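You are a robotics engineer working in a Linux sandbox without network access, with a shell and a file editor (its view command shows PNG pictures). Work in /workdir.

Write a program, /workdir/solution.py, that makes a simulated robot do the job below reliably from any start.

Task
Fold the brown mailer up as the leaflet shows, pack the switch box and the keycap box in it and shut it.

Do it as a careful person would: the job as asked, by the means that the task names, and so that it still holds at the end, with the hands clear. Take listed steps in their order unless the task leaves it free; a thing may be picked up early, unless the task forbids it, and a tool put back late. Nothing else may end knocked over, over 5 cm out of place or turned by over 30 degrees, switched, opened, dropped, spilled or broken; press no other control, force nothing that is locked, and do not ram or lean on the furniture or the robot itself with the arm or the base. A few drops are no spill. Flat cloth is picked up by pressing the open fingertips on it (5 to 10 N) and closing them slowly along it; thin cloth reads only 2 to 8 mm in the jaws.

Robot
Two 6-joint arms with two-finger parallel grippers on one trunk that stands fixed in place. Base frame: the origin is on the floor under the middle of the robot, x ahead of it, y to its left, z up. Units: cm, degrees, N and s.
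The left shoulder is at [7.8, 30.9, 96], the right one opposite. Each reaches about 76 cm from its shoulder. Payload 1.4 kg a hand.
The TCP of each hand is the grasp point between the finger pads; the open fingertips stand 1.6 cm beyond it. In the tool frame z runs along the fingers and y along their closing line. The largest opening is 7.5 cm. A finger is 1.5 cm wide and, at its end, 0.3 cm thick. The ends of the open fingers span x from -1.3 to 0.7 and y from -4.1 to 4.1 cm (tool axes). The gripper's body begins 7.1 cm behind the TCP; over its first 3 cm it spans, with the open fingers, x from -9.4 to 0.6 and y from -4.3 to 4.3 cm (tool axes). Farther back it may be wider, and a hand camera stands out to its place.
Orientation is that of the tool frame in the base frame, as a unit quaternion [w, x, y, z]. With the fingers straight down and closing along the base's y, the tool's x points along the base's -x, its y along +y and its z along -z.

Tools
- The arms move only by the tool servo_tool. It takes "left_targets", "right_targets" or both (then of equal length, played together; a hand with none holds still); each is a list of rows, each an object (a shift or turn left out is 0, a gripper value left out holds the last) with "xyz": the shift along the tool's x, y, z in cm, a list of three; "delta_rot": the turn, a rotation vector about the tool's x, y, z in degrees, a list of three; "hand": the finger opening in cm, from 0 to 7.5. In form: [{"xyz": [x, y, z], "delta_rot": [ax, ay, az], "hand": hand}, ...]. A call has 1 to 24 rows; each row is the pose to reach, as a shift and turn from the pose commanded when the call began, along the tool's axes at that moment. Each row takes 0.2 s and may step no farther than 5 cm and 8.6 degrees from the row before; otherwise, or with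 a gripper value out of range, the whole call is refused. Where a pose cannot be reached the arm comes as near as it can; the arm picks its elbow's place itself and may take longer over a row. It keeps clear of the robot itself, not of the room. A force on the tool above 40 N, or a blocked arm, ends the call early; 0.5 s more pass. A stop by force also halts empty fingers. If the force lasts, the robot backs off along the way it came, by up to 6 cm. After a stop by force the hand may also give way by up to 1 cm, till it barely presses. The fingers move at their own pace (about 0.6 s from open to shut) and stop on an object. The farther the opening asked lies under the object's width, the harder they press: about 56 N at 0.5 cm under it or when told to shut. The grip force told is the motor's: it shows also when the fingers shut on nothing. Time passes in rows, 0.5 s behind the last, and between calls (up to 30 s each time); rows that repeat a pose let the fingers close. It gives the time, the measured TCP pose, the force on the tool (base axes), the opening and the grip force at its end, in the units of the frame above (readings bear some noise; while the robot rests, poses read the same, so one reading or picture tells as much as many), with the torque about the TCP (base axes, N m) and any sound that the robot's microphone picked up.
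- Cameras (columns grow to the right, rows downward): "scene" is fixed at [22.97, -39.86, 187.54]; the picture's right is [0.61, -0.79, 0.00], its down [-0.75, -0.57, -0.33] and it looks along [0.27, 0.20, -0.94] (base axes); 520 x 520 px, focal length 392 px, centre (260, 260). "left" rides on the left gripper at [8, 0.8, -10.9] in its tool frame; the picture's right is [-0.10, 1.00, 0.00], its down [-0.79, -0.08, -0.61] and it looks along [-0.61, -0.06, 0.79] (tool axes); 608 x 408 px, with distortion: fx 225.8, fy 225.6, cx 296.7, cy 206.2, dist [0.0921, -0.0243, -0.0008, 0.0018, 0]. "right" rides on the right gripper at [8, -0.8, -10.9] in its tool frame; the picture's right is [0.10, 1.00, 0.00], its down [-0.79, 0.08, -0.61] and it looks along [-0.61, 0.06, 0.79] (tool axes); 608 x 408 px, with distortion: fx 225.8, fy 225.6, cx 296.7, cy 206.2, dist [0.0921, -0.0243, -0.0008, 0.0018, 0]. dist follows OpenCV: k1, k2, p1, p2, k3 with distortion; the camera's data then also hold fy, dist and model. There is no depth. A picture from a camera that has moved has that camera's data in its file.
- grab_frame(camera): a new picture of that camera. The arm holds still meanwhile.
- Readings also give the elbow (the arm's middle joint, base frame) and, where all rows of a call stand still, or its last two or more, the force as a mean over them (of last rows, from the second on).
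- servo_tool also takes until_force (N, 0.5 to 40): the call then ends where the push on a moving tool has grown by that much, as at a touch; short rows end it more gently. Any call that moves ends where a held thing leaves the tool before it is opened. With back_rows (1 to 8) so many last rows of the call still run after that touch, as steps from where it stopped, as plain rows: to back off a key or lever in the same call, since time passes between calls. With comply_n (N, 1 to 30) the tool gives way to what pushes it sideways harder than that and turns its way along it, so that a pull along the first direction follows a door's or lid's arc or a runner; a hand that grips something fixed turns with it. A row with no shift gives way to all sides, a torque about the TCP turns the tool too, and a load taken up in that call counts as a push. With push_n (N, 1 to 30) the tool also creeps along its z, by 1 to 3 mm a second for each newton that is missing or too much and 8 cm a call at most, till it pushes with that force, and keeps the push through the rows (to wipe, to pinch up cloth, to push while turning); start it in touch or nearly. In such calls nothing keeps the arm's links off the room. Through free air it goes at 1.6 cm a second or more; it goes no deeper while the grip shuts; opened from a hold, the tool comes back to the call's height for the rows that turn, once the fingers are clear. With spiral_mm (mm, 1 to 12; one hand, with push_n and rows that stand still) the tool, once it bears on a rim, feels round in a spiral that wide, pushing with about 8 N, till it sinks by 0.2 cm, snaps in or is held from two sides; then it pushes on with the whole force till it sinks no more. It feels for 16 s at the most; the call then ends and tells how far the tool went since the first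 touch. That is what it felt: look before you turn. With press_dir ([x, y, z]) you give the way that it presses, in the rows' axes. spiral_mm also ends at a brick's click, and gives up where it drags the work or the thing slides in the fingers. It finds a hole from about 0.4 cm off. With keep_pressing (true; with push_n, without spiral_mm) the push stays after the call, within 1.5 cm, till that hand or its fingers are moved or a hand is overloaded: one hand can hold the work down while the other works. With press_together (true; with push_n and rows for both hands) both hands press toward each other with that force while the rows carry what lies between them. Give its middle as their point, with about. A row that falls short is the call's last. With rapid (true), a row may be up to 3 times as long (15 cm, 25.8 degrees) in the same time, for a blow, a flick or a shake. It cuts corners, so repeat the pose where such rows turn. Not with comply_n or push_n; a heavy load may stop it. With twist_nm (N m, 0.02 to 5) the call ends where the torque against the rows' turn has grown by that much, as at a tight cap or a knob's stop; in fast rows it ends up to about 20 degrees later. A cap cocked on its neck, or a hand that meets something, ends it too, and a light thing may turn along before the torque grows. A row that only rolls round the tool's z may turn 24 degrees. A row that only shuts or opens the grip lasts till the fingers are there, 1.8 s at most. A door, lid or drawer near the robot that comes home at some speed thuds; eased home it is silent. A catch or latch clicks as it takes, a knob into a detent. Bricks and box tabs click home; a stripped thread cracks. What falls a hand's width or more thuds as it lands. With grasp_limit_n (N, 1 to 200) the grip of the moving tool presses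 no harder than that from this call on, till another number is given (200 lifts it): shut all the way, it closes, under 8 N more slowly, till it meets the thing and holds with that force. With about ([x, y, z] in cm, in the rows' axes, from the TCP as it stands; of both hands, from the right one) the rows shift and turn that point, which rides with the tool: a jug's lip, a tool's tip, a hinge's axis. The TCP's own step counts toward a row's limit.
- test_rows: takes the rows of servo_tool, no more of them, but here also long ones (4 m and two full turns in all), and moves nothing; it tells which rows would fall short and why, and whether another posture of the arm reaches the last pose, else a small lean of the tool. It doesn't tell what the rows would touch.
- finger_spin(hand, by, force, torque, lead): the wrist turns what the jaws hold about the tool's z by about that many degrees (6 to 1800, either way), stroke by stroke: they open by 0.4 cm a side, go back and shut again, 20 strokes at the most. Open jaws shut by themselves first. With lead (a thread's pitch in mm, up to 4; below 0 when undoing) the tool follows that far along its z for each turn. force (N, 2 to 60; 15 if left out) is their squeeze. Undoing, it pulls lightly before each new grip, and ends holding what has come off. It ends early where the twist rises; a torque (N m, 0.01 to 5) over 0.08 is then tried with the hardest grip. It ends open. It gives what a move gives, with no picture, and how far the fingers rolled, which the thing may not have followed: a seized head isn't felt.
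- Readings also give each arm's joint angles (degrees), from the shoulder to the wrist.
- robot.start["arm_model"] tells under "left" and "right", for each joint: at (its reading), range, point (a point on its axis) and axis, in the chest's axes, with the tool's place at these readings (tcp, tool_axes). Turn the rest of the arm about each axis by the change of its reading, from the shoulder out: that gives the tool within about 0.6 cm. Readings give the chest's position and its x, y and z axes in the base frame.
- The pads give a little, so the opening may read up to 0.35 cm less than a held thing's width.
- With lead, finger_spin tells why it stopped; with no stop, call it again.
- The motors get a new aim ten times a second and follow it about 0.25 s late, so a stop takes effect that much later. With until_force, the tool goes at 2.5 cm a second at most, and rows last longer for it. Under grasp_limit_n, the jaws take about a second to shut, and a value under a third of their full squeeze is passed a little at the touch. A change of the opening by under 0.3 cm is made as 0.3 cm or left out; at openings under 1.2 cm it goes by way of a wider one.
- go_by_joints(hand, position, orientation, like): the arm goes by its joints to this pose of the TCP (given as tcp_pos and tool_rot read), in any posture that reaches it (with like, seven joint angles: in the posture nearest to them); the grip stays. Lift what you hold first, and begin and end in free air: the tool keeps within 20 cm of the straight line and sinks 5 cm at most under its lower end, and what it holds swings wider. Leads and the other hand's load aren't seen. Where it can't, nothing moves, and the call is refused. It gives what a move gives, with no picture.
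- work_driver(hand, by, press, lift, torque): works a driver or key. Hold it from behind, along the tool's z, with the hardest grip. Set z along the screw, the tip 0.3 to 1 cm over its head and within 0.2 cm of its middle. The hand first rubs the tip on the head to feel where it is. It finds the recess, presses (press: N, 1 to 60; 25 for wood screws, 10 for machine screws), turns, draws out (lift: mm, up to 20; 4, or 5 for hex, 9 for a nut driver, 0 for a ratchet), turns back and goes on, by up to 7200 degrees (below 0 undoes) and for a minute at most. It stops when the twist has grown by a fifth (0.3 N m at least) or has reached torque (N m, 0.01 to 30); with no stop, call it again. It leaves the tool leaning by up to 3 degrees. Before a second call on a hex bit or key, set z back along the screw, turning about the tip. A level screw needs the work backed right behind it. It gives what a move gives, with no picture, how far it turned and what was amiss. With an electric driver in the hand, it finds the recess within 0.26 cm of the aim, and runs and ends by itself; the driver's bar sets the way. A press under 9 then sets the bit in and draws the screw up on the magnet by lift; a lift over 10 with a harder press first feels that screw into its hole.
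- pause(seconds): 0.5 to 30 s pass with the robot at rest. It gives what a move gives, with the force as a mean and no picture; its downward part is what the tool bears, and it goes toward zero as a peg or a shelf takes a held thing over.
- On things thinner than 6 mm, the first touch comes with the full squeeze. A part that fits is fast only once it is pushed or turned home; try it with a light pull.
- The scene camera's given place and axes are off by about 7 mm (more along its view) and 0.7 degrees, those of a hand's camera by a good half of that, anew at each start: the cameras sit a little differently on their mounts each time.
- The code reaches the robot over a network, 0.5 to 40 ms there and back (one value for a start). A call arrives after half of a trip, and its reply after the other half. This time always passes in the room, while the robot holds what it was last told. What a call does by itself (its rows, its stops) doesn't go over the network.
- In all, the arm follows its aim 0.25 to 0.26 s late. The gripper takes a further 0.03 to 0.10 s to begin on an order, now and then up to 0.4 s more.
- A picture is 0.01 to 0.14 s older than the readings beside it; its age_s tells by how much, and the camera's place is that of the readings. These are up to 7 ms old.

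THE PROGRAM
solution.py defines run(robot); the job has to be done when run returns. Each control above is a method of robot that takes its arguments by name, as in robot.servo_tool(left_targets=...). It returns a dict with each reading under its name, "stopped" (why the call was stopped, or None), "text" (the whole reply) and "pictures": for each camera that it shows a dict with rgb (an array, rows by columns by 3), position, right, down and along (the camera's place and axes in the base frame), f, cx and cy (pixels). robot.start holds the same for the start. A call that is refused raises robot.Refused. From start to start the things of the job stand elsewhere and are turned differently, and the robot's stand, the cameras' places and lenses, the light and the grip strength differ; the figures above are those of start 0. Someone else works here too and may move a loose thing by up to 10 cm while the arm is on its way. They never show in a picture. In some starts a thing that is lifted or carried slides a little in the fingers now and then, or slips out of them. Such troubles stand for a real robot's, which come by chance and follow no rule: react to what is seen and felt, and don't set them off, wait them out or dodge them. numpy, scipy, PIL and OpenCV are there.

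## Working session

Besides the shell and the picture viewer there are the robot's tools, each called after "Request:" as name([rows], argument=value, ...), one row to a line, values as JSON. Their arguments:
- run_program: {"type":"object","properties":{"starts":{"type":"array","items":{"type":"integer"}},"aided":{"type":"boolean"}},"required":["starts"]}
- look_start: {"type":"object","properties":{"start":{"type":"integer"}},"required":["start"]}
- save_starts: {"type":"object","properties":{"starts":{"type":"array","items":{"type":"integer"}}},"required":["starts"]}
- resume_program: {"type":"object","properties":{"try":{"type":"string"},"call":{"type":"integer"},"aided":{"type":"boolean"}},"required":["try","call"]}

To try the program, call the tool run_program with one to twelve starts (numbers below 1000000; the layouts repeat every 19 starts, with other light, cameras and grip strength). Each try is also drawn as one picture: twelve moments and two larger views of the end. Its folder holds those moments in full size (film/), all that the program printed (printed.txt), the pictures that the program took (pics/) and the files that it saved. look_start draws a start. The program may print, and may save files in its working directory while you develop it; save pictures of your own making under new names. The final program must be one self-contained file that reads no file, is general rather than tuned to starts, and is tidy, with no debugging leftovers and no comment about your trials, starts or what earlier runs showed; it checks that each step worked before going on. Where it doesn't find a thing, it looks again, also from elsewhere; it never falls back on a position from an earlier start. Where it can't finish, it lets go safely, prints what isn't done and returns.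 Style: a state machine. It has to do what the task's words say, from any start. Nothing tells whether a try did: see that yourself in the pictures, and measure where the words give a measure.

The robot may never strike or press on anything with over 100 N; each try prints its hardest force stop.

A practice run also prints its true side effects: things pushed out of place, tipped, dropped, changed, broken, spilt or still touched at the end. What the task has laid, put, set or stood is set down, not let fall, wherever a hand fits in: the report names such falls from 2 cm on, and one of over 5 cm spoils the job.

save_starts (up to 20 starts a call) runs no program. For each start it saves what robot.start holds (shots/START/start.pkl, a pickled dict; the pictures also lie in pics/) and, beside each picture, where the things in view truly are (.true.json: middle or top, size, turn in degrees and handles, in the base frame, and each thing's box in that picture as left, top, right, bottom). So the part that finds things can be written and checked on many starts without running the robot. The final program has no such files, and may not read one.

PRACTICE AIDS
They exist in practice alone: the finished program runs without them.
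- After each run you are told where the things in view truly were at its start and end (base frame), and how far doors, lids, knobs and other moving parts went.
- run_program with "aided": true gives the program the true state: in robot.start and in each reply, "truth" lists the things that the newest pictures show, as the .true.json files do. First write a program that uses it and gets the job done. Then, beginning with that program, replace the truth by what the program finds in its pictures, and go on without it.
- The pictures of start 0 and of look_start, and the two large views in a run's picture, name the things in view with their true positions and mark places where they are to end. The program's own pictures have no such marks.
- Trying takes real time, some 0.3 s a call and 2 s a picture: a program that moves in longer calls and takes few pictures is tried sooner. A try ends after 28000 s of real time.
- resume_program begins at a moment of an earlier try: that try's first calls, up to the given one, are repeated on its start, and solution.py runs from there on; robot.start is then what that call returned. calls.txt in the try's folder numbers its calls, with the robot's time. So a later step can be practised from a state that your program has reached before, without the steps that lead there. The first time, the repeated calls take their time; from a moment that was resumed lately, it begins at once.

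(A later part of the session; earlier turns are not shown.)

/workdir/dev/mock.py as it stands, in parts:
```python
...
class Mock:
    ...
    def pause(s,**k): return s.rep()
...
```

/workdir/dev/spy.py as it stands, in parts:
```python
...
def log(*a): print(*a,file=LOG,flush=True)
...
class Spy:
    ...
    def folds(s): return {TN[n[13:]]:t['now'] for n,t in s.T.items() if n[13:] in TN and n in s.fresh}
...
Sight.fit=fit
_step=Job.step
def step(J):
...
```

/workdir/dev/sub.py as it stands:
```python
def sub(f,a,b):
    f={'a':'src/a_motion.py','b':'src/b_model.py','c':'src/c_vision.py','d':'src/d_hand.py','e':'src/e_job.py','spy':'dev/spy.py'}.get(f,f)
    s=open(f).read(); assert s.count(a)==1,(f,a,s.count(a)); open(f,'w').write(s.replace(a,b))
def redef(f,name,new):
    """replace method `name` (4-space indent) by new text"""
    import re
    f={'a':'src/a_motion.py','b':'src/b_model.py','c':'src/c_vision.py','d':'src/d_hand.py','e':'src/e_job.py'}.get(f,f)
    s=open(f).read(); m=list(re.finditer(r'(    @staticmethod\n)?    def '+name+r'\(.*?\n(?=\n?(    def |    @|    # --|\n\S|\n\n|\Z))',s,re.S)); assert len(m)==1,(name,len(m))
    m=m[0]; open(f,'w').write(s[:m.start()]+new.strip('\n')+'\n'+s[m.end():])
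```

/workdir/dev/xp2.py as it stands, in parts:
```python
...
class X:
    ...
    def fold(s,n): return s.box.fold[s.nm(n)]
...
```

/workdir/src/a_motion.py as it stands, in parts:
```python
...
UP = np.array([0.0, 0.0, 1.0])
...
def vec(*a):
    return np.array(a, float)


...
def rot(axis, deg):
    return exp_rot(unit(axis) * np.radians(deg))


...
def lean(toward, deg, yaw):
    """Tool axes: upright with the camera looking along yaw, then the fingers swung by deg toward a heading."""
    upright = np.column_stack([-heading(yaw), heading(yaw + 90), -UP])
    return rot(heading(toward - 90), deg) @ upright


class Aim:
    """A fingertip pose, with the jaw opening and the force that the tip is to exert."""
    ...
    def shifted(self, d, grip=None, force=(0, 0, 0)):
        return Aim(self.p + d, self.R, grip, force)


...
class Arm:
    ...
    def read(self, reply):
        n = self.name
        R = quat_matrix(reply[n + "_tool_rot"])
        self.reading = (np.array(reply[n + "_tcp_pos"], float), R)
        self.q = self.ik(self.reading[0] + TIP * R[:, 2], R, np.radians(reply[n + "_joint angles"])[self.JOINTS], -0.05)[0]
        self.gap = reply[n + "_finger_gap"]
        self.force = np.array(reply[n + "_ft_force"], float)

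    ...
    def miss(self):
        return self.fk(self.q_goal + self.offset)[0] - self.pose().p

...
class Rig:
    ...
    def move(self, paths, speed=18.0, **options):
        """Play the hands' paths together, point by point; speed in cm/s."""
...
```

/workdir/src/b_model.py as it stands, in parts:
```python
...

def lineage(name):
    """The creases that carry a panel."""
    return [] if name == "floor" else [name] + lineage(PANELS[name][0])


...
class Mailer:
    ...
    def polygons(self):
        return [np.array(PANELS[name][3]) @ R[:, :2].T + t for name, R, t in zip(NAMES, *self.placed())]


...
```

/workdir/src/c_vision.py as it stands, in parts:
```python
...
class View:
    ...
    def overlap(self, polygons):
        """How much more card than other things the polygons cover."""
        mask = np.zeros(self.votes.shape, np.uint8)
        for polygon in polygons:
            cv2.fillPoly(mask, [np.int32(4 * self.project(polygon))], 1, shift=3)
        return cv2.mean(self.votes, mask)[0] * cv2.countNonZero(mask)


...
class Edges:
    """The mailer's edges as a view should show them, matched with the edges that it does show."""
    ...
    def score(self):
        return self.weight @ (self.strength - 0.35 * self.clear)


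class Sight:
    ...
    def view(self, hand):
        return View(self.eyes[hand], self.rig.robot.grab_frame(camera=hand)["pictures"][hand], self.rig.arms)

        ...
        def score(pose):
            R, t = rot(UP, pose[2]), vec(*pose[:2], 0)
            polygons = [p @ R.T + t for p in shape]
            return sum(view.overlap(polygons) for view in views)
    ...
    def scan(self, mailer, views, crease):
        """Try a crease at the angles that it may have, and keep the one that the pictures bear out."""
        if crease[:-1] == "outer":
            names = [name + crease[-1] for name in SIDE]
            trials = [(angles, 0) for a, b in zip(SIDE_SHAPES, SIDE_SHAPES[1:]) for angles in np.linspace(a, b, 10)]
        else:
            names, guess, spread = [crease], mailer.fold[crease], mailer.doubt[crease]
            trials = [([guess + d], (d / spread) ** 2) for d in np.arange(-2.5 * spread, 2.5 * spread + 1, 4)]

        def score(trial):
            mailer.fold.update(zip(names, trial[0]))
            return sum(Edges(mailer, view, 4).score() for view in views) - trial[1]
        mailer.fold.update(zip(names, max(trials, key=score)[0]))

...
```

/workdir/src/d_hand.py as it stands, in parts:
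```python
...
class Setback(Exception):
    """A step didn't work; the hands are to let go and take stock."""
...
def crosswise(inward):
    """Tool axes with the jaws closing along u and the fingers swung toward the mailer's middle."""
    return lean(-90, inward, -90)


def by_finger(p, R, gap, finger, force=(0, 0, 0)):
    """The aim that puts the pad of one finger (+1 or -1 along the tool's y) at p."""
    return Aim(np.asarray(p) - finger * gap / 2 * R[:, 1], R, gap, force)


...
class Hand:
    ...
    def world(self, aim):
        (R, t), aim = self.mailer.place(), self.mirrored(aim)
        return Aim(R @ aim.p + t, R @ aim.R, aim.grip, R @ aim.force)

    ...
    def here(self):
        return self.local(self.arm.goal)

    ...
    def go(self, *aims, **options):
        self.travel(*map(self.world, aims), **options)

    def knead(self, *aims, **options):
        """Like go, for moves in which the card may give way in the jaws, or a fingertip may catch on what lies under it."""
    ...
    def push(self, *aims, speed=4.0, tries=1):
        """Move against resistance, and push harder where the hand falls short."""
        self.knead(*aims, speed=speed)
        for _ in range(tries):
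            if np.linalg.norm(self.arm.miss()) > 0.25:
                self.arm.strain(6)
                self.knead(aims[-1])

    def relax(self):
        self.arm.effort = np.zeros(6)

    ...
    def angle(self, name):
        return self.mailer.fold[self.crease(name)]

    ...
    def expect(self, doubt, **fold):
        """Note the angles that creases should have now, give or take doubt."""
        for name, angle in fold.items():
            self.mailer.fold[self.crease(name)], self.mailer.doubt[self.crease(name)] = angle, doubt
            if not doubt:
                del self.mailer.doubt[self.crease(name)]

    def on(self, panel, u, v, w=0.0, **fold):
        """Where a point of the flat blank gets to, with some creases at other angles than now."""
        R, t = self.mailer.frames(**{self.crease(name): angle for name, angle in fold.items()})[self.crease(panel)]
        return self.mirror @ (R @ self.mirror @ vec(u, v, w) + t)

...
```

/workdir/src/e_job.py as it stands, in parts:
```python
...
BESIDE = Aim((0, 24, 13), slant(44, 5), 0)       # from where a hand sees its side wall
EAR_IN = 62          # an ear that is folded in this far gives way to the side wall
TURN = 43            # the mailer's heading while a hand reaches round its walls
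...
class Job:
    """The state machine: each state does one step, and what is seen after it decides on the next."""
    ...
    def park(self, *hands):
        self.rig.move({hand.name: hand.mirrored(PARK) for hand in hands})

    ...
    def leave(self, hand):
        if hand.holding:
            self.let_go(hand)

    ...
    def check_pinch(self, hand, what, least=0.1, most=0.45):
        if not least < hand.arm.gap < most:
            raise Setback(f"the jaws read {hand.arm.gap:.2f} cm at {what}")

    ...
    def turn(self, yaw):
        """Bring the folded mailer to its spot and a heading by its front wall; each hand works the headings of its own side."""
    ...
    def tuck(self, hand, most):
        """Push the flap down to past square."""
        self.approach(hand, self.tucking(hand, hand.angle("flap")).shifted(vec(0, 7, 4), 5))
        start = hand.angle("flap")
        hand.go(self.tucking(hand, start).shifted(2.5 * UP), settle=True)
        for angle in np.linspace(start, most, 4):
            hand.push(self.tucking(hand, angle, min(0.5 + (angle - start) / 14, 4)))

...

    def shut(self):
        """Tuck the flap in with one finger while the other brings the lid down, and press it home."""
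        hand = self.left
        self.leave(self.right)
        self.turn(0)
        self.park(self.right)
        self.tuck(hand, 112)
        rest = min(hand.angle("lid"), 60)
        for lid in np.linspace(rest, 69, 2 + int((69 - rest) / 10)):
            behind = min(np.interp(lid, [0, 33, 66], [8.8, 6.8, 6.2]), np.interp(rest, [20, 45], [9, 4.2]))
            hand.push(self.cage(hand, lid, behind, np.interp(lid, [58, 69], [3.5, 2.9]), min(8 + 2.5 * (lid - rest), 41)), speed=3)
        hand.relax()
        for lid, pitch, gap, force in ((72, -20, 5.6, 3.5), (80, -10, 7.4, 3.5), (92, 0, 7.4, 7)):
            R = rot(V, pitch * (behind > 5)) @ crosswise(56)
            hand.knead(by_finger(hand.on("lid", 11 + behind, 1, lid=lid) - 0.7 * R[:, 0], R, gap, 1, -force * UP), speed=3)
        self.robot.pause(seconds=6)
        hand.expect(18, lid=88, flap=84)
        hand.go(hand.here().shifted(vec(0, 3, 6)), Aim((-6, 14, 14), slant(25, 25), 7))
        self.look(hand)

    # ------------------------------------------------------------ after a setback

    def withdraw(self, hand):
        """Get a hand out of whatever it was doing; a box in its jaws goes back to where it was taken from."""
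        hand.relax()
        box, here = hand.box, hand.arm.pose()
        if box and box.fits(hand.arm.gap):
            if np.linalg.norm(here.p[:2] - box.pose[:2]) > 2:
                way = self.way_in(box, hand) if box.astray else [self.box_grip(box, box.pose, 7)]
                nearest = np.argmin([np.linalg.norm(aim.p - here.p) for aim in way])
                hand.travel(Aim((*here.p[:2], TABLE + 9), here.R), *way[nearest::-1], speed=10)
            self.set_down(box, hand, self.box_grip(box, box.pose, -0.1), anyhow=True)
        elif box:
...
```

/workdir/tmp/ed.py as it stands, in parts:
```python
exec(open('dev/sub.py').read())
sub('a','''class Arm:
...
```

```bash
cd /workdir && cat > tmp/e.py <<'P'
exec(open('dev/sub.py').read())
redef('e','cage','''
    @staticmethod
    def cage(hand, lid, flap=114, spare=0.0, torque=0.0, tight=0.0):
        """The aim of a hand with one fingertip on the flap and the other on the lid, or spare behind it.

        torque is to bend the lid over; tight draws the hand toward the lid's hinge, which folds the flap farther in.
        """
        back = hand.on("lid", 11 + np.interp(lid, [0, 33, 66], [8.8, 6.8, 6.2]), 1, -spare, lid=lid)
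        du, _, dz = back - hand.on("flap", 20.93 + np.interp(lid, [58, 69], [3.5, 2.9]), 1, lid=lid, flap=flap)
        R, axes = rot(V, np.degrees(np.arctan2(-dz, du))) @ crosswise(56), rot(V, -lid)
        force = axes @ (torque / np.linalg.norm(back - (5.15, 1, 6)) * -U + (flap - 75) / 11 * rot(V, -flap) @ -U)
        return by_finger(back - 0.7 * R[:, 0] - tight * axes @ UP, R, np.hypot(du, dz), 1, force)

    def lower_lid(self, hand, watcher):
        """Bring the caged lid down till the flap is behind the front wall; the other hand watches that it stays tucked."""
        lid = start = min(hand.angle("lid"), 42)
        tight = 0.0
        while tight < 1.3:
            hand.push(self.cage(hand, lid, torque=min(8 + 2.5 * (lid - start), 41), tight=tight), speed=3)
            hand.expect(7, lid=lid + 2, flap=108)
            self.look(watcher)
            if hand.angle("flap") > (101 if lid > 55 else 107) and (lid < 69 or np.linalg.norm(hand.arm.miss()) < 1.1):
                if lid == 69:
                    return
                lid = 69 if lid > 44 else min(lid + 10, 47)
                continue
            tight += 0.2
            if lid > 55:
                lid = start = 40
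                hand.relax()
        raise Setback("the flap doesn't go in behind the front wall")
''')
redef('e','shut','''
    def shut(self):
        """Tuck the flap in with one finger while the other brings the lid down, and press it home."""
        hand, watcher = self.hands
        self.leave(watcher)
        self.turn(0)
        self.park(watcher)
        watcher.go(WATCH)
        self.tuck(hand, 98)
        for flap, spare in ((100, 0.9), (104, 0.45), (109, 0.1)):
            hand.knead(self.cage(hand, hand.angle("lid"), flap, spare, 4 - 4 * spare), speed=3)
        self.check_pinch(hand, "the lid's corner", 3, 4.4)
        self.lower_lid(hand, watcher)
        hand.relax()
        self.press_lid(hand, (72, -20, 5.6, 3.5), (80, -10, 7.4, 3.5))
        return ("inspect",)

    def press_lid(self, hand, *stages):
        """Press the lid home with one finger, by way of stages: its angle, the hand's pitch, the jaws' gap and the force."""
        for lid, pitch, gap, force in (*stages, (92, 0, 7.4, 7)):
            R = rot(V, pitch) @ crosswise(56)
            hand.knead(by_finger(hand.on("lid", 17.2, 1, lid=lid) - 0.7 * R[:, 0], R, gap, 1, -force * UP), speed=3)
        self.robot.pause(seconds=6)
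        hand.go(hand.here().shifted(vec(0, 3, 6)))

    def inspect(self):
        """See from both sides, and from low down, how the lid has come to rest."""
        self.rig.move({hand.name: hand.world(WATCH) for hand in self.hands})
        self.left.expect(30, lid=70)
        self.left.expect(8, flap=84)
        self.look(*self.hands)
''')
sub('e','''EAR_IN = 62 ''','''WATCH = Aim((-7, 17, 16), lean(-72, 46, -72), 7.5)        # from where it sees the lid and the flap edge on
EAR_IN = 62 ''')
sub('c','''        else:
            names, guess, spread''','''        elif crease == "lid":
            names, trials = ["lid", "flap"], [(angles, 0) for angles in LID_SHAPES]
        else:
            names, guess, spread''')
sub('c','''            return sum(Edges(mailer, view, 4).score() for view in views) - trial[1]''','''            cover = 0.15 * sum(view.overlap(mailer.polygons()) for view in views) if crease == "lid" else 0
            return sum(Edges(mailer, view, 4).score() for view in views) + cover - trial[1]''')
sub('b','''

def lineage''','''LID_SHAPES = [(lid, flap) for lid in range(0, 70, 6) for flap in (60, 75, 90)] + [(70, 104), (77, 100), (84, 95), (91, 88)]     # and the lid with its flap


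def lineage''')
sub('spy','''_step=Job.step''','''_look=Job.look
def look(J,*h,**k):
    r=_look(J,*h,**k); T=J.robot.folds()
    if J.state[0] in('shut','inspect','refold'): log('  lid',J.robot.n,'L%.0f/%.0f T%.0f/%.0f'%(J.mailer.fold['lid'],T.get('lid',0),J.mailer.fold['flap'],T.get('flap',0)))
    return r
Job.look=look
_step=Job.step''')
P
python3 tmp/e.py; dev/mk 0 "" runs/110_start110/st474.st
```

```text
(no output)
```

Request:
resume_program(try="110_start110", call=474, aided=true)

```text
start 110: the program ran to its end; ended at 989 s after 163 calls; force stops 0; side effects: none; picture: runs/112_start110/film.png
truly, at the start (base frame, cm): brown mailer middle [45.6, 4.5, 74.1], turned -4.0 degrees; switch box middle [41.8, 37.9, 74.8], turned -115.0 degrees; brown mailer inside top [45.6, 4.9, 74.3], turned -4.0 degrees; keycap box middle [40.2, -19.6, 74.8], turned 4.0 degrees; brown mailer left front ear middle [34.4, -2.7, 74.1], turned to -0.0 degrees (shut 90.0, open 0.0); brown mailer left inner wall middle [27.5, 5.6, 74.1], turned to -0.0 degrees (shut 90.0, open 0.0); brown mailer left wall top middle [30.6, 5.4, 74.1], turned to -0.0 degrees (shut 90.0, open 0.0); brown mailer left outer wall middle [33.9, 5.2, 74.1], turned to -0.0 degrees (shut 90.0, open 0.0); brown mailer front wall middle [45.1, -3.5, 74.1], turned to 0.0 degrees (shut 90.0, open 0.0); brown mailer left back ear middle [35.4, 13.1, 74.1], turned to 0.0 degrees (shut 90.0, open 0.0); brown mailer left lid wing middle [36.9, 21.0, 74.1], turned to 0.0 degrees (shut 90.0, open 0.0); brown mailer back wall middle [46.1, 12.5, 74.1], turned to -0.0 degrees (shut 90.0, open 0.0); brown mailer lid middle [46.6, 20.4, 74.1], turned to -0.0 degrees (shut 90.0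, open 0.0); brown mailer tuck flap middle [47.1, 27.9, 74.1], turned to -0.0 degrees (shut 90.0, open 0.0); brown mailer right front ear middle [55.8, -4.1, 74.1], turned to -0.0 degrees (shut 90.0, open 0.0); brown mailer right outer wall middle [57.3, 3.7, 74.1], turned to -0.0 degrees (shut 90.0, open 0.0)
truly, at the end (base frame, cm): brown mailer middle [66.6, -1.7, 74.1], turned -101.0 degrees; keycap box middle [65.5, -2.4, 76.8], turned 82.0 degrees; folded teal t-shirt middle [51.4, -42.6, 76.9], turned -89.0 degrees; screen spray middle [39.0, 55.6, 79.5], turned -90.0 degrees; folded black t-shirt middle [53.1, -42.1, 74.9], turned -91.0 degrees; air blower middle [38.5, 62.3, 79.8], turned -90.0 degrees; putty pot middle [47.5, 58.3, 76.9], turned -90.0 degrees; lens fluid bottle middle [48.0, 65.3, 77.4], turned -90.0 degrees; cleaning caddy middle [48.3, 62.8, 75.2], turned -90.0 degrees; swab tube middle [47.0, 70.6, 78.5], turned -90.0 degrees; brown mailer right wall top middle [64.9, -10.0, 79.9], turned to 94.3 degrees (shut 90.0, open 0.0); brown mailer right lid wing middle [65.4, -8.9, 82.4], turned to 100.1 degrees (shut 90.0, open 0.0); brown mailer right outer wall middle [64.8, -10.4, 77.1], turned to 89.5 degrees (shut 90.0, open 0.0); brown mailer right inner wall middle [65.0, -9.7, 77.1], turned to 85.0 degrees (shut 90.0, open 0.0)
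truly, parts that move: brown mailer left front ear turns from 90 (shut) to 0 (open) degrees: -0 at the start, -0 to 89.5 on the way, 89.5 at the end; brown mailer left inner wall turns from 90 (shut) to 0 (open) degrees: -0 at the start, -0 to 92.1 on the way, 92.1 at the end; brown mailer left wall top turns from 90 (shut) to 0 (open) degrees: -0 at the start, -0 to 87.8 on the way, 87.2 at the end; brown mailer left outer wall turns from 90 (shut) to 0 (open) degrees: -0 at the start, -0 to 89.5 on the way, 89.5 at the end; brown mailer front wall turns from 90 (shut) to 0 (open) degrees: 0 at the start, 0 to 89.9 on the way, 89.4 at the end; brown mailer left back ear turns from 90 (shut) to 0 (open) degrees: 0 at the start, 0 to 89.5 on the way, 89.5 at the end; brown mailer left lid wing turns from 90 (shut) to 0 (open) degrees: 0 at the start, 0 to 100.7 on the way, 100.1 at the end; brown mailer back wall turns from 90 (shut) to 0 (open) degrees: -0 at the start, -0 to 91.3 on the way, 90.6 at the end
shut: the flap doesn't go in behind the front wall
shut: the mailer isn't to be seen
shut: the jaws read 0.00 cm at the front wall
shut: the flap doesn't go in behind the front wall
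Not done: the mailer isn't shut
```

```bash
cd /workdir && R=$(ls -d runs/* | tail -1); grep -E "^  lid" $R/log.txt | cut -c7- | tr '\n' ';'; echo; dev/lg ${R:5}; dev/tr ${R:5} 480 | cut -c1-100 | grep -v "grab"
```

```text
480 L1/0 T73/73;493 L5/2 T112/113;496 L16/11 T110/112;499 L22/17 T110/111;502 L35/30 T112/114;505 L48/43 T111/114;508 L55/50 T111/114;511 L79/75 T107/107;514 L58/54 T88/82;516 L57/52 T92/81;519 L57/53 T92/81;521 L58/54 T92/81;523 L59/56 T92/81;525 L60/57 T102/81;553 L33/38 T65/74;556 L41/40 T72/74;574 L41/39 T70/74;590 L30/30 T75/74;593 L29/30 T76/74;607 L49/48 T95/76;610 L51/49 T92/76;612 L50/48 T97/78;614 L51/49 T93/78;616 L51/50 T91/79;619 L54/52 T101/78;622 L53/62 T108/77;625 L67/72 T105/75;
112_start110 sh@474 <525 shut: the flap doesn't go in behind the front wall> re@525 sh@536 !540q0.19d1.0,-1.9,-4.5 <540 shut: the mailer isn't to be seen> re@540 sh@549 !553q0.29d1.0,-1.8,-4.1 <561 shut: the jaws read 0.00 cm at the front wall> re@561 sh@570 !574q0.95d0.8,0.4,-0.6 !622q0.54d-0.8,0.0,-4.2 <625 shut: the flap doesn't go in behind the front wall> re@625 sh@636 <637 Not done: the mailer isn't shut> END 637 M66.6,-1.7,-11 i-=85 o-=90 w-=100 swi 66.0,-1.9,75.1 key 65.5,-2.4,76.8
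481 tuck:1675 l(4.0,0.5,20.2) e(0,-0.1,-0.1) g5.04 
482 tuck:1677 l(4.0,0.6,17.8) e(0,0,0) g5.04 L=2
483 tuck:1677 l(3.7,0.7,17.2) e(-0.2,0.1,0) g5.04 T=82
484 tuck:1677 l(3.6,0.7,16.4) e(-0.2,0.1,-0.2) g5.04 T=93
485 tuck:1677 l(3.5,0.8,15.9) e(-0.3,0.1,-0.8) g5.04 T=100
486 tuck:1677 l(3.6,0.8,15.6) e(-0.3,0.2,-0.5) g5.04 T=105
487 tuck:1677 l(3.7,0.7,15.6) e(-0.1,0.1,-0.5) g5.04 T=107
488 shut:1731 l(4.0,0.5,15.7) e(0.1,-0.1,0) g4.54 T=103
489 shut:1731 l(3.8,0.5,15.7) e(0.1,-0.1,0.1) g4.03 M45.9,1.2,1 T=107
490 shut:1731 l(3.8,0.5,15.8) e(0.2,-0.1,0.4) g3.67 
491 lower_lid:1708 l(3.6,0.5,15.6) e(0,-0.1,0.3) g3.38 T=113
492 lower_lid:1708 l(3.6,0.6,15.5) e(0.1,0,0.3) g3.38 
494 lower_lid:1708 l(1.7,0.2,14.8) e(-0.4,-0.4,0.3) g3.38 M45.8,1.3,1 L=11
495 lower_lid:1708 l(1.8,0.5,14.7) e(-0.4,-0.2,0.2) g3.38 M45.8,1.4,1
497 lower_lid:1708 l(0.8,0.2,14.1) e(0,-0.4,0.5) g3.71 L=16
498 lower_lid:1708 l(0.9,0.4,14.0) e(0,-0.2,0.4) g3.71 
500 lower_lid:1708 l(-0.3,0.4,12.6) e(-0.2,-0.2,0.2) g3.71 L=29
501 lower_lid:1708 l(-0.4,0.5,12.5) e(-0.2,-0.1,0) g3.71 
503 lower_lid:1708 l(-1.4,0.7,11.1) e(-0.3,0.1,-0.3) g3.82 M45.8,1.5,1 L=43
504 lower_lid:1708 l(-1.4,0.7,11.1) e(-0.3,0.1,-0.3) g3.82 
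506 lower_lid:1708 l(-1.8,0.8,10.2) e(-0.3,0.2,-0.4) g3.89 M45.8,1.6,1 T=114 L=50
507 lower_lid:1708 l(-1.8,0.8,10.2) e(-0.3,0.2,-0.4) g3.89 
509 lower_lid:1708 l(-1.6,1.5,7.4) e(0.9,0.8,-0.7) g3.89 M47.3,2.6,2 T=107 L=74
510 lower_lid:1708 l(-1.8,1.2,7.4) e(0.7,0.6,-0.7) g3.92 
512 lower_lid:1708 l(-0.1,1.1,10.8) e(0.7,0.5,-0.5) g3.85 M50,3.2,1 T=86 L=55
513 lower_lid:1708 l(-0.4,0.8,11.0) e(0.4,0.2,-0.3) g3.85 M49.9,3.1,1 T=82
515 lower_lid:1708 l(-0.6,0.5,11.3) e(0.1,-0.1,0.1) g3.85 M52.2,3.0,0 L=52
517 lower_lid:1708 l(-0.4,0.5,11.2) e(0.2,-0.1,0.2) g3.85 M54.7,2.7,-1
518 lower_lid:1708 l(-0.4,0.5,11.2) e(0.2,-0.1,0.2) g3.85 
520 lower_lid:1708 l(-0.5,0.5,11.1) e(0,-0.1,0.2) g3.85 M57.1,2.5,-2 L=54
522 lower_lid:1708 l(-0.2,0.6,10.9) e(0.1,0,0.1) g3.85 M59.8,2.3,-4 L=56
524 lower_lid:1708 l(-0.1,0.5,10.7) e(0.1,-0.1,0.1) g3.85 M62.6,1.8,-7
526 let_go:971 l(-4.3,8.9,16.4) e(0.2,0,0.3) g6.16 M62.5,2.3,-7 T=74 L=40
527 withdraw:1771 l(-4.5,8.9,19.9) e(0,0,-0.1) g6.16 
528 let_go:971 r(-21.7,28.1,22.9) e(0,0.1,0) g7.49 
529 withdraw:1771 r(-21.7,28.1,22.9) e(0,0.1,0) g7.49 
530 park:964 l(-34.2,29.4,22.0) e(0,0,0) g7.49 r(-23.8,39.9,21.9) e(0,0.1,-0.1) g7.49 
531 overlook:980 l(-31.5,11.6,28.8) e(0,0.1,-0.2) g7.49 r(-26.3,22.0,28.9) e(0.1,-0.1,-0.1) g7.49 
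536 park:964 l(-34.0,29.1,21.9) e(0,-0.1,-0.1) g7.49 r(-23.5,40,22.0) e(-0.1,0,0) g7.49 
537 park:964 l(-34.0,29.1,21.9) e(0,0,-0.1) g7.49 
538 approach:956 r(-4.9,7.2,11.7) e(0.3,0,0.4) g2.59 M62.9,2.6,-7
541 let_go:971 r(-5.0,11.8,20.8) e(0,-0.1,0.3) g4.90 M63.2,2.8,-6 L=37
542 withdraw:1771 r(-5.0,11.8,20.8) e(0,-0.1,0.4) g4.90 
543 park:964 l(-34.0,29.1,21.9) e(0,0,-0.1) g7.49 r(-23.4,40,22.0) e(0,0,0) g7.49 
544 overlook:980 l(-31.3,11.3,28.8) e(0,-0.1,-0.2) g7.49 r(-26.2,22.3,28.9) e(0,0,-0.1) g7.49 
549 park:964 l(-34.0,29.3,21.8) e(0.1,-0.1,-0.2) g7.49 r(-25.1,40,21.8) e(-0.1,-0.1,-0.2) g7.49 
550 park:964 l(-34.0,29.3,21.7) e(0.1,0,-0.3) g7.49 
551 approach:956 r(-4.4,6.9,12.3) e(0.8,-0.3,1.0) g2.63 M63.5,3.0,-6 L=40
554 approach:956 r(-5.6,7.7,9.7) e(-0.5,0.5,-1.6) g2.63 M65.8,5.7,-6 T=76 L=42
557 turn:1510 r(-5.5,5.6,7.0) e(-0.3,0.4,-0.3) g2.63 M67.7,8.2,-10 L=42
558 turn:1510 r(-4.8,4.8,8.8) e(0.3,-0.3,1.5) g2.63 M67.8,8.5,-11 L=38
559 turn:1510 r(-5.6,5.2,6.7) e(-0.5,0.1,-0.6) g2.63 M68.0,8.7,-11
560 turn:1510 r(-5.0,5.1,8.7) e(0.1,0,1.4) g2.63 
561 turn:1512 r(-3.3,2.1,6.6) e(1.9,-0.9,3.3) g00 M69.6,10.8,-12 t5
562 let_go:971 r(-5.4,7.8,12.4) e(-0.2,0.1,0.2) g00 M69.2,10.6,-12
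563 withdraw:1771 r(-5.5,7.9,20.4) e(-0.3,0.2,0.4) g00 
564 park:964 l(-36.7,25.5,21.6) e(0.1,0,-0.4) g7.49 r(-28.2,44.1,21.9) e(0.1,0,-0.1) g7.49 
565 overlook:980 l(-34.6,7.6,28.8) e(0,0,-0.2) g7.49 r(-30.4,26.1,28.9) e(0.1,0,-0.1) g7.49 
570 park:964 l(-41.0,16.8,21.9) e(0,-0.1,-0.1) g7.49 r(-25.1,51.2,22.0) e(0,-0.1,0) g7.49 
571 park:964 l(-41.1,16.8,21.9) e(0,-0.1,-0.1) g7.49 
572 approach:956 r(-5.6,7.7,10.1) e(-0.5,0.5,-1.2) g2.59 
575 turn:1510 r(-5.4,5.6,7.4) e(-0.3,0.5,0) g2.59 M70.3,12.2,-15
576 turn:1510 r(-5.4,5.4,7.7) e(-0.3,0.2,0.3) g2.59 
577 turn:1510 r(-5.8,5.6,6.4) e(-0.6,0.5,-0.9) g2.59 M70.4,12.3,-15
578 turn:1510 r(-5.9,5.7,6.8) e(-0.7,0.6,-0.5) g2.59 
579 turn:1512 r(-4.6,2.8,5.6) e(0.5,-0.2,2.2) g0.22 M72.2,12.9,-21 t14 T=90 i-=86 L=33 t-=93
580 carry:1287 r(-0.7,-0.3,7.5) e(4.4,-3.3,4.1) g0.22 M52.5,6.8,-3 t14
581 carry:1287 r(-2.7,1.0,5.2) e(2.4,-2.0,1.9) g0.22 M49.4,6.3,-1 t4 T=96 F=87 L=31
582 carry:1287 r(-3.1,1.2,5.2) e(2.0,-1.8,1.8) g0.22 M49.0,6.2,0 t3
583 carry:1287 r(-3.3,1.3,5.1) e(1.9,-1.7,1.8) g0.22 M48.8,6.1,0 t3
584 let_go:971 r(-5.5,7.9,12.0) e(-0.4,0.2,-0.2) g2.52 M46.0,1.3,8 T=74 F=89
585 turn:1516 r(-9.0,12.1,16.0) e(0,0.1,0) g2.52 
586 park:964 r(-13.0,35.0,21.9) e(0,0,-0.1) g7.49 
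587 shut:1728 r(-6.8,17.1,15.9) e(0.2,0.1,-0.1) g7.49 
588 approach:956 l(-2.3,7.7,17.0) e(-0.1,0.1,0) g5.00 
591 approach:956 l(-2.2,7.5,17.2) e(0.1,-0.1,0.1) g5.00 
594 tuck:1675 l(-0.8,0.6,16.9) e(0,0,-0.1) g5.00 
595 tuck:1677 l(-1.0,0.7,14.2) e(-0.3,0,-0.3) g5.00 L=34
596 tuck:1677 l(-1.0,0.7,14.1) e(-0.3,0.1,-0.4) g5.00 
597 tuck:1677 l(-0.8,0.9,13.6) e(-0.2,0.3,-0.4) g5.00 L=39
598 tuck:1677 l(-0.9,0.8,13.6) e(-0.2,0.2,-0.4) g5.00 
599 tuck:1677 l(-0.6,0.6,13.3) e(-0.2,0,-0.3) g5.00 M46.1,1.3,8 L=42
600 tuck:1677 l(-0.4,0.6,13.4) e(0,0,-0.2) g5.00 M46.2,1.3,8
601 tuck:1677 l(-0.2,0.5,13.3) e(0,-0.1,0.1) g5.00 T=75 L=44
602 shut:1731 l(0.8,0.6,13.6) e(0.6,0,0.4) g5.00 M46.8,1.4,8
603 shut:1731 l(0.9,0.6,13.5) e(0.8,0,0.4) g4.61 M47.1,1.4,8 L=45
604 shut:1731 l(1.2,0.6,13.2) e(1.2,0,0.4) g4.10 M48.1,1.7,7 L=47
605 lower_lid:1708 l(1.1,0.8,13.2) e(1.0,0.2,0.4) g3.82 M48.2,1.7,7
606 lower_lid:1708 l(0.8,0.7,13.0) e(0.7,0.1,0.3) g3.82 
608 lower_lid:1708 l(0.3,0.7,12.2) e(0.2,0.1,-0.3) g3.82 M50.5,1.7,0 L=50
609 lower_lid:1708 l(0.4,0.7,12.4) e(0.2,0.1,-0.1) g3.82 
611 lower_lid:1708 l(0.3,0.5,12.4) e(0,-0.1,0.1) g3.82 M52.7,1.5,-2 T=78 L=48
613 lower_lid:1708 l(0.4,0.5,12.2) e(0.1,-0.1,0) g3.82 M55.2,1.1,-4
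615 lower_lid:1708 l(0.5,0.5,12.1) e(0,-0.1,0) g3.82 M57.8,0.5,-7
617 lower_lid:1708 l(0.8,0.5,12.2) e(0.3,-0.1,0.4) g3.82 M60.8,-0.3,-8 T=79 L=46
618 lower_lid:1708 l(0.6,0.5,11.7) e(0.1,-0.1,-0.1) g3.82 L=52
620 lower_lid:1708 l(0.2,0.7,11.3) e(-0.4,0.1,-0.3) g3.82 M63.7,-1.0,-10 L=55
621 lower_lid:1708 l(0.6,0.7,10.4) e(0,0.1,-1.2) g3.82 M64.3,-1.1,-10 T=77 L=62
623 lower_lid:1708 l(-1.9,0.4,9.4) e(-1.8,-0.2,-1.2) g3.82 M65.3,-1.5,-10 L=68
624 lower_lid:1708 l(-0.9,0.4,8.9) e(-0.7,-0.2,-1.7) g3.82 M66.5,-1.8,-11 L=72
626 let_go:971 l(-3.3,9.0,17.3) e(-0.1,-0.1,1.1) g6.12 M66.6,-1.7,-11 T=74 L=40
627 withdraw:1771 l(-3.5,9.0,21.3) e(-0.2,-0.1,1.3) g6.12 
628 let_go:971 r(-24.2,26.8,22.9) e(0,0.1,-0.1) g7.49 
629 withdraw:1771 r(-24.2,26.8,22.9) e(0,0.1,-0.1) g7.49 
630 park:964 l(-40.4,30,21.9) e(0,0,-0.1) g7.49 r(-25.6,38.4,21.9) e(0,0,-0.1) g7.49 
631 overlook:980 l(-36.6,12.4,28.8) e(0,-0.1,-0.2) g7.49 r(-29.5,20.7,28.9) e(-0.1,-0.1,-0.1) g7.49 
636 park:964 l(-40.8,29.9,22.0) e(0,-0.1,0) g7.49 r(-25.4,38.4,22.0) e(0.1,0,0) g7.49 
637 park:964 l(-40.8,29.9,22.0) e(0,0,0) g7.49 r(-25.4,38.4,21.9) e(0,0.1,-0.1) g7.49 
```

```bash
cd /workdir && wc -l src/*.py && ls dev && grep -n "def " src/e_job.py
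```

```text
  269 src/a_motion.py
  141 src/b_model.py
  349 src/c_vision.py
  128 src/d_hand.py
  975 src/e_job.py
 1862 total
bx.py
ev.py
fr.py
fr2.py
fr3.py
hand.py
kin.py
kinc.py
lg
lib.py
lk.py
mk
mock.py
mock2.py
mock3.py
model0.py
mont.py
old
plan.py
see
sh.py
spy.py
st.py
sub.py
tr
xp2.py
xs.py
13:def footprint(polygons, mask=None):
29:    def __init__(self, robot):
38:    def other(self, hand):
43:    def look(self, *hands, slack=(1.0, 1.0, 3.0)):
66:    def approach(self, hand, *path):
76:    def park(self, *hands):
79:    def let_go(self, hand):
86:    def leave(self, hand):
90:    def overlook(self, tries):
95:    def survey(self):
107:    def calibrate(self):
130:    def choose_spot(self):
146:    def find_box(self, box, hand):
159:    def box_grip(box, pose, lift=0.0, grip=None, lean_by=None):
163:    def handy(self, hand, pose):
168:    def pick(self, box, hand):
196:    def check_box(self, box, hand):
200:    def set_down(self, box, hand, low, anyhow=False):
216:    def room(self, box):
227:    def clear_table(self):
234:            def margin(pose, distances):
258:    def nudge(self, corners, goal):
265:        def aims(gap, height, down=0.0):
292:    def swung(self):
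301:    def place(self):
313:        def least_push(ends):
321:    def hold_floor(self, hand, u):
328:    def peel(self, hand, wall, top):
332:        def edge(angle, out=0.0, z=0.0, inward=0.0, lift=0.0, down=0.0):
344:    def take_ear(self, hand, wall, u, R, top):
357:    def check_pinch(self, hand, what, least=0.1, most=0.45):
361:    def lift_front(self):
365:        def ear(angle, grip=0):
379:    def front_grip(angle, grip=0, down=0.0, r=2.2, aside=False):
384:    def hold_front(self, hand, aside=False):
386:        def at(angle, grip=0, r=2.2):
395:    def carry(self, hand, goal, aim):
402:    def fold_front(self):
415:    def fold_back(self):
419:        def ear(angle, grip=0, down=0.0):
444:    def push_ear(self, hand, wall):
450:        def behind(angle, force=0.0):
464:    def steady(self, holder, down=0.0):
479:    def fold_ears(self, index):
489:    def right_back(self, hand):
491:        def behind(angle, out=0.0):
500:    def roll_side(self, hand, holder, loose, hold):
502:        def outside(angle):
520:    def gather_side(self, hand):
522:        def pad(outer, r, inward, gap, force=0.0, down=0.0, off=0.0):
531:    def latch(self, hand):
533:        def astride(z, grip, down=0.0):
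546:    def note_side(hand, latched):
554:    def fold_side(self, index):
589:    def seat_side(self, index):
593:        def atop(z, down=0.0):
611:    def turn(self, yaw):
613:        def pose(yaw):
632:    def over(box, u, v, z, tilt):
636:    def way_in(self, box, hand):
647:    def check_packed(self, box, hand, felt=False):
656:    def filled(self):
659:    def pack(self, index):
680:    def hold_side(self, hand):
681:        def wall(grip, z, u=-2.2, down=0.0):
689:    def hold_lid(self, hand):
691:        def lid(v, grip, lift=0.0):
702:    def brace(self, hand, hold):
712:    def wing_grip(hand, angle, grip=0):
716:    def hold_wing(self, hand):
724:    def bend_wing(self, index):
735:    def squash_wing(self, index):
739:        def sweep(angle, force=0.0):
743:        def astride(grip, behind, force=0.0):
761:    def bend_flap(self):
765:        def flap(angle, lid, grip=0, force=0.0):
779:    def tucking(hand, angle, force=0.0):
784:    def tuck(self, hand, most):
792:    def set_flap(self):
805:    def cage(hand, lid, flap=114, spare=0.0, torque=0.0, tight=0.0):
816:    def lower_lid(self, hand, watcher):
835:    def shut(self):
851:    def press_lid(self, hand, *stages):
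859:    def inspect(self):
868:    def withdraw(self, hand):
886:    def clear_hands(self):
891:    def recover(self):
903:    def unsettle(self, name, index=0):
912:    def next_state(self):
943:    def step(self):
956:    def left_undone(self):
961:    def run(self):
974:def run(robot):
```

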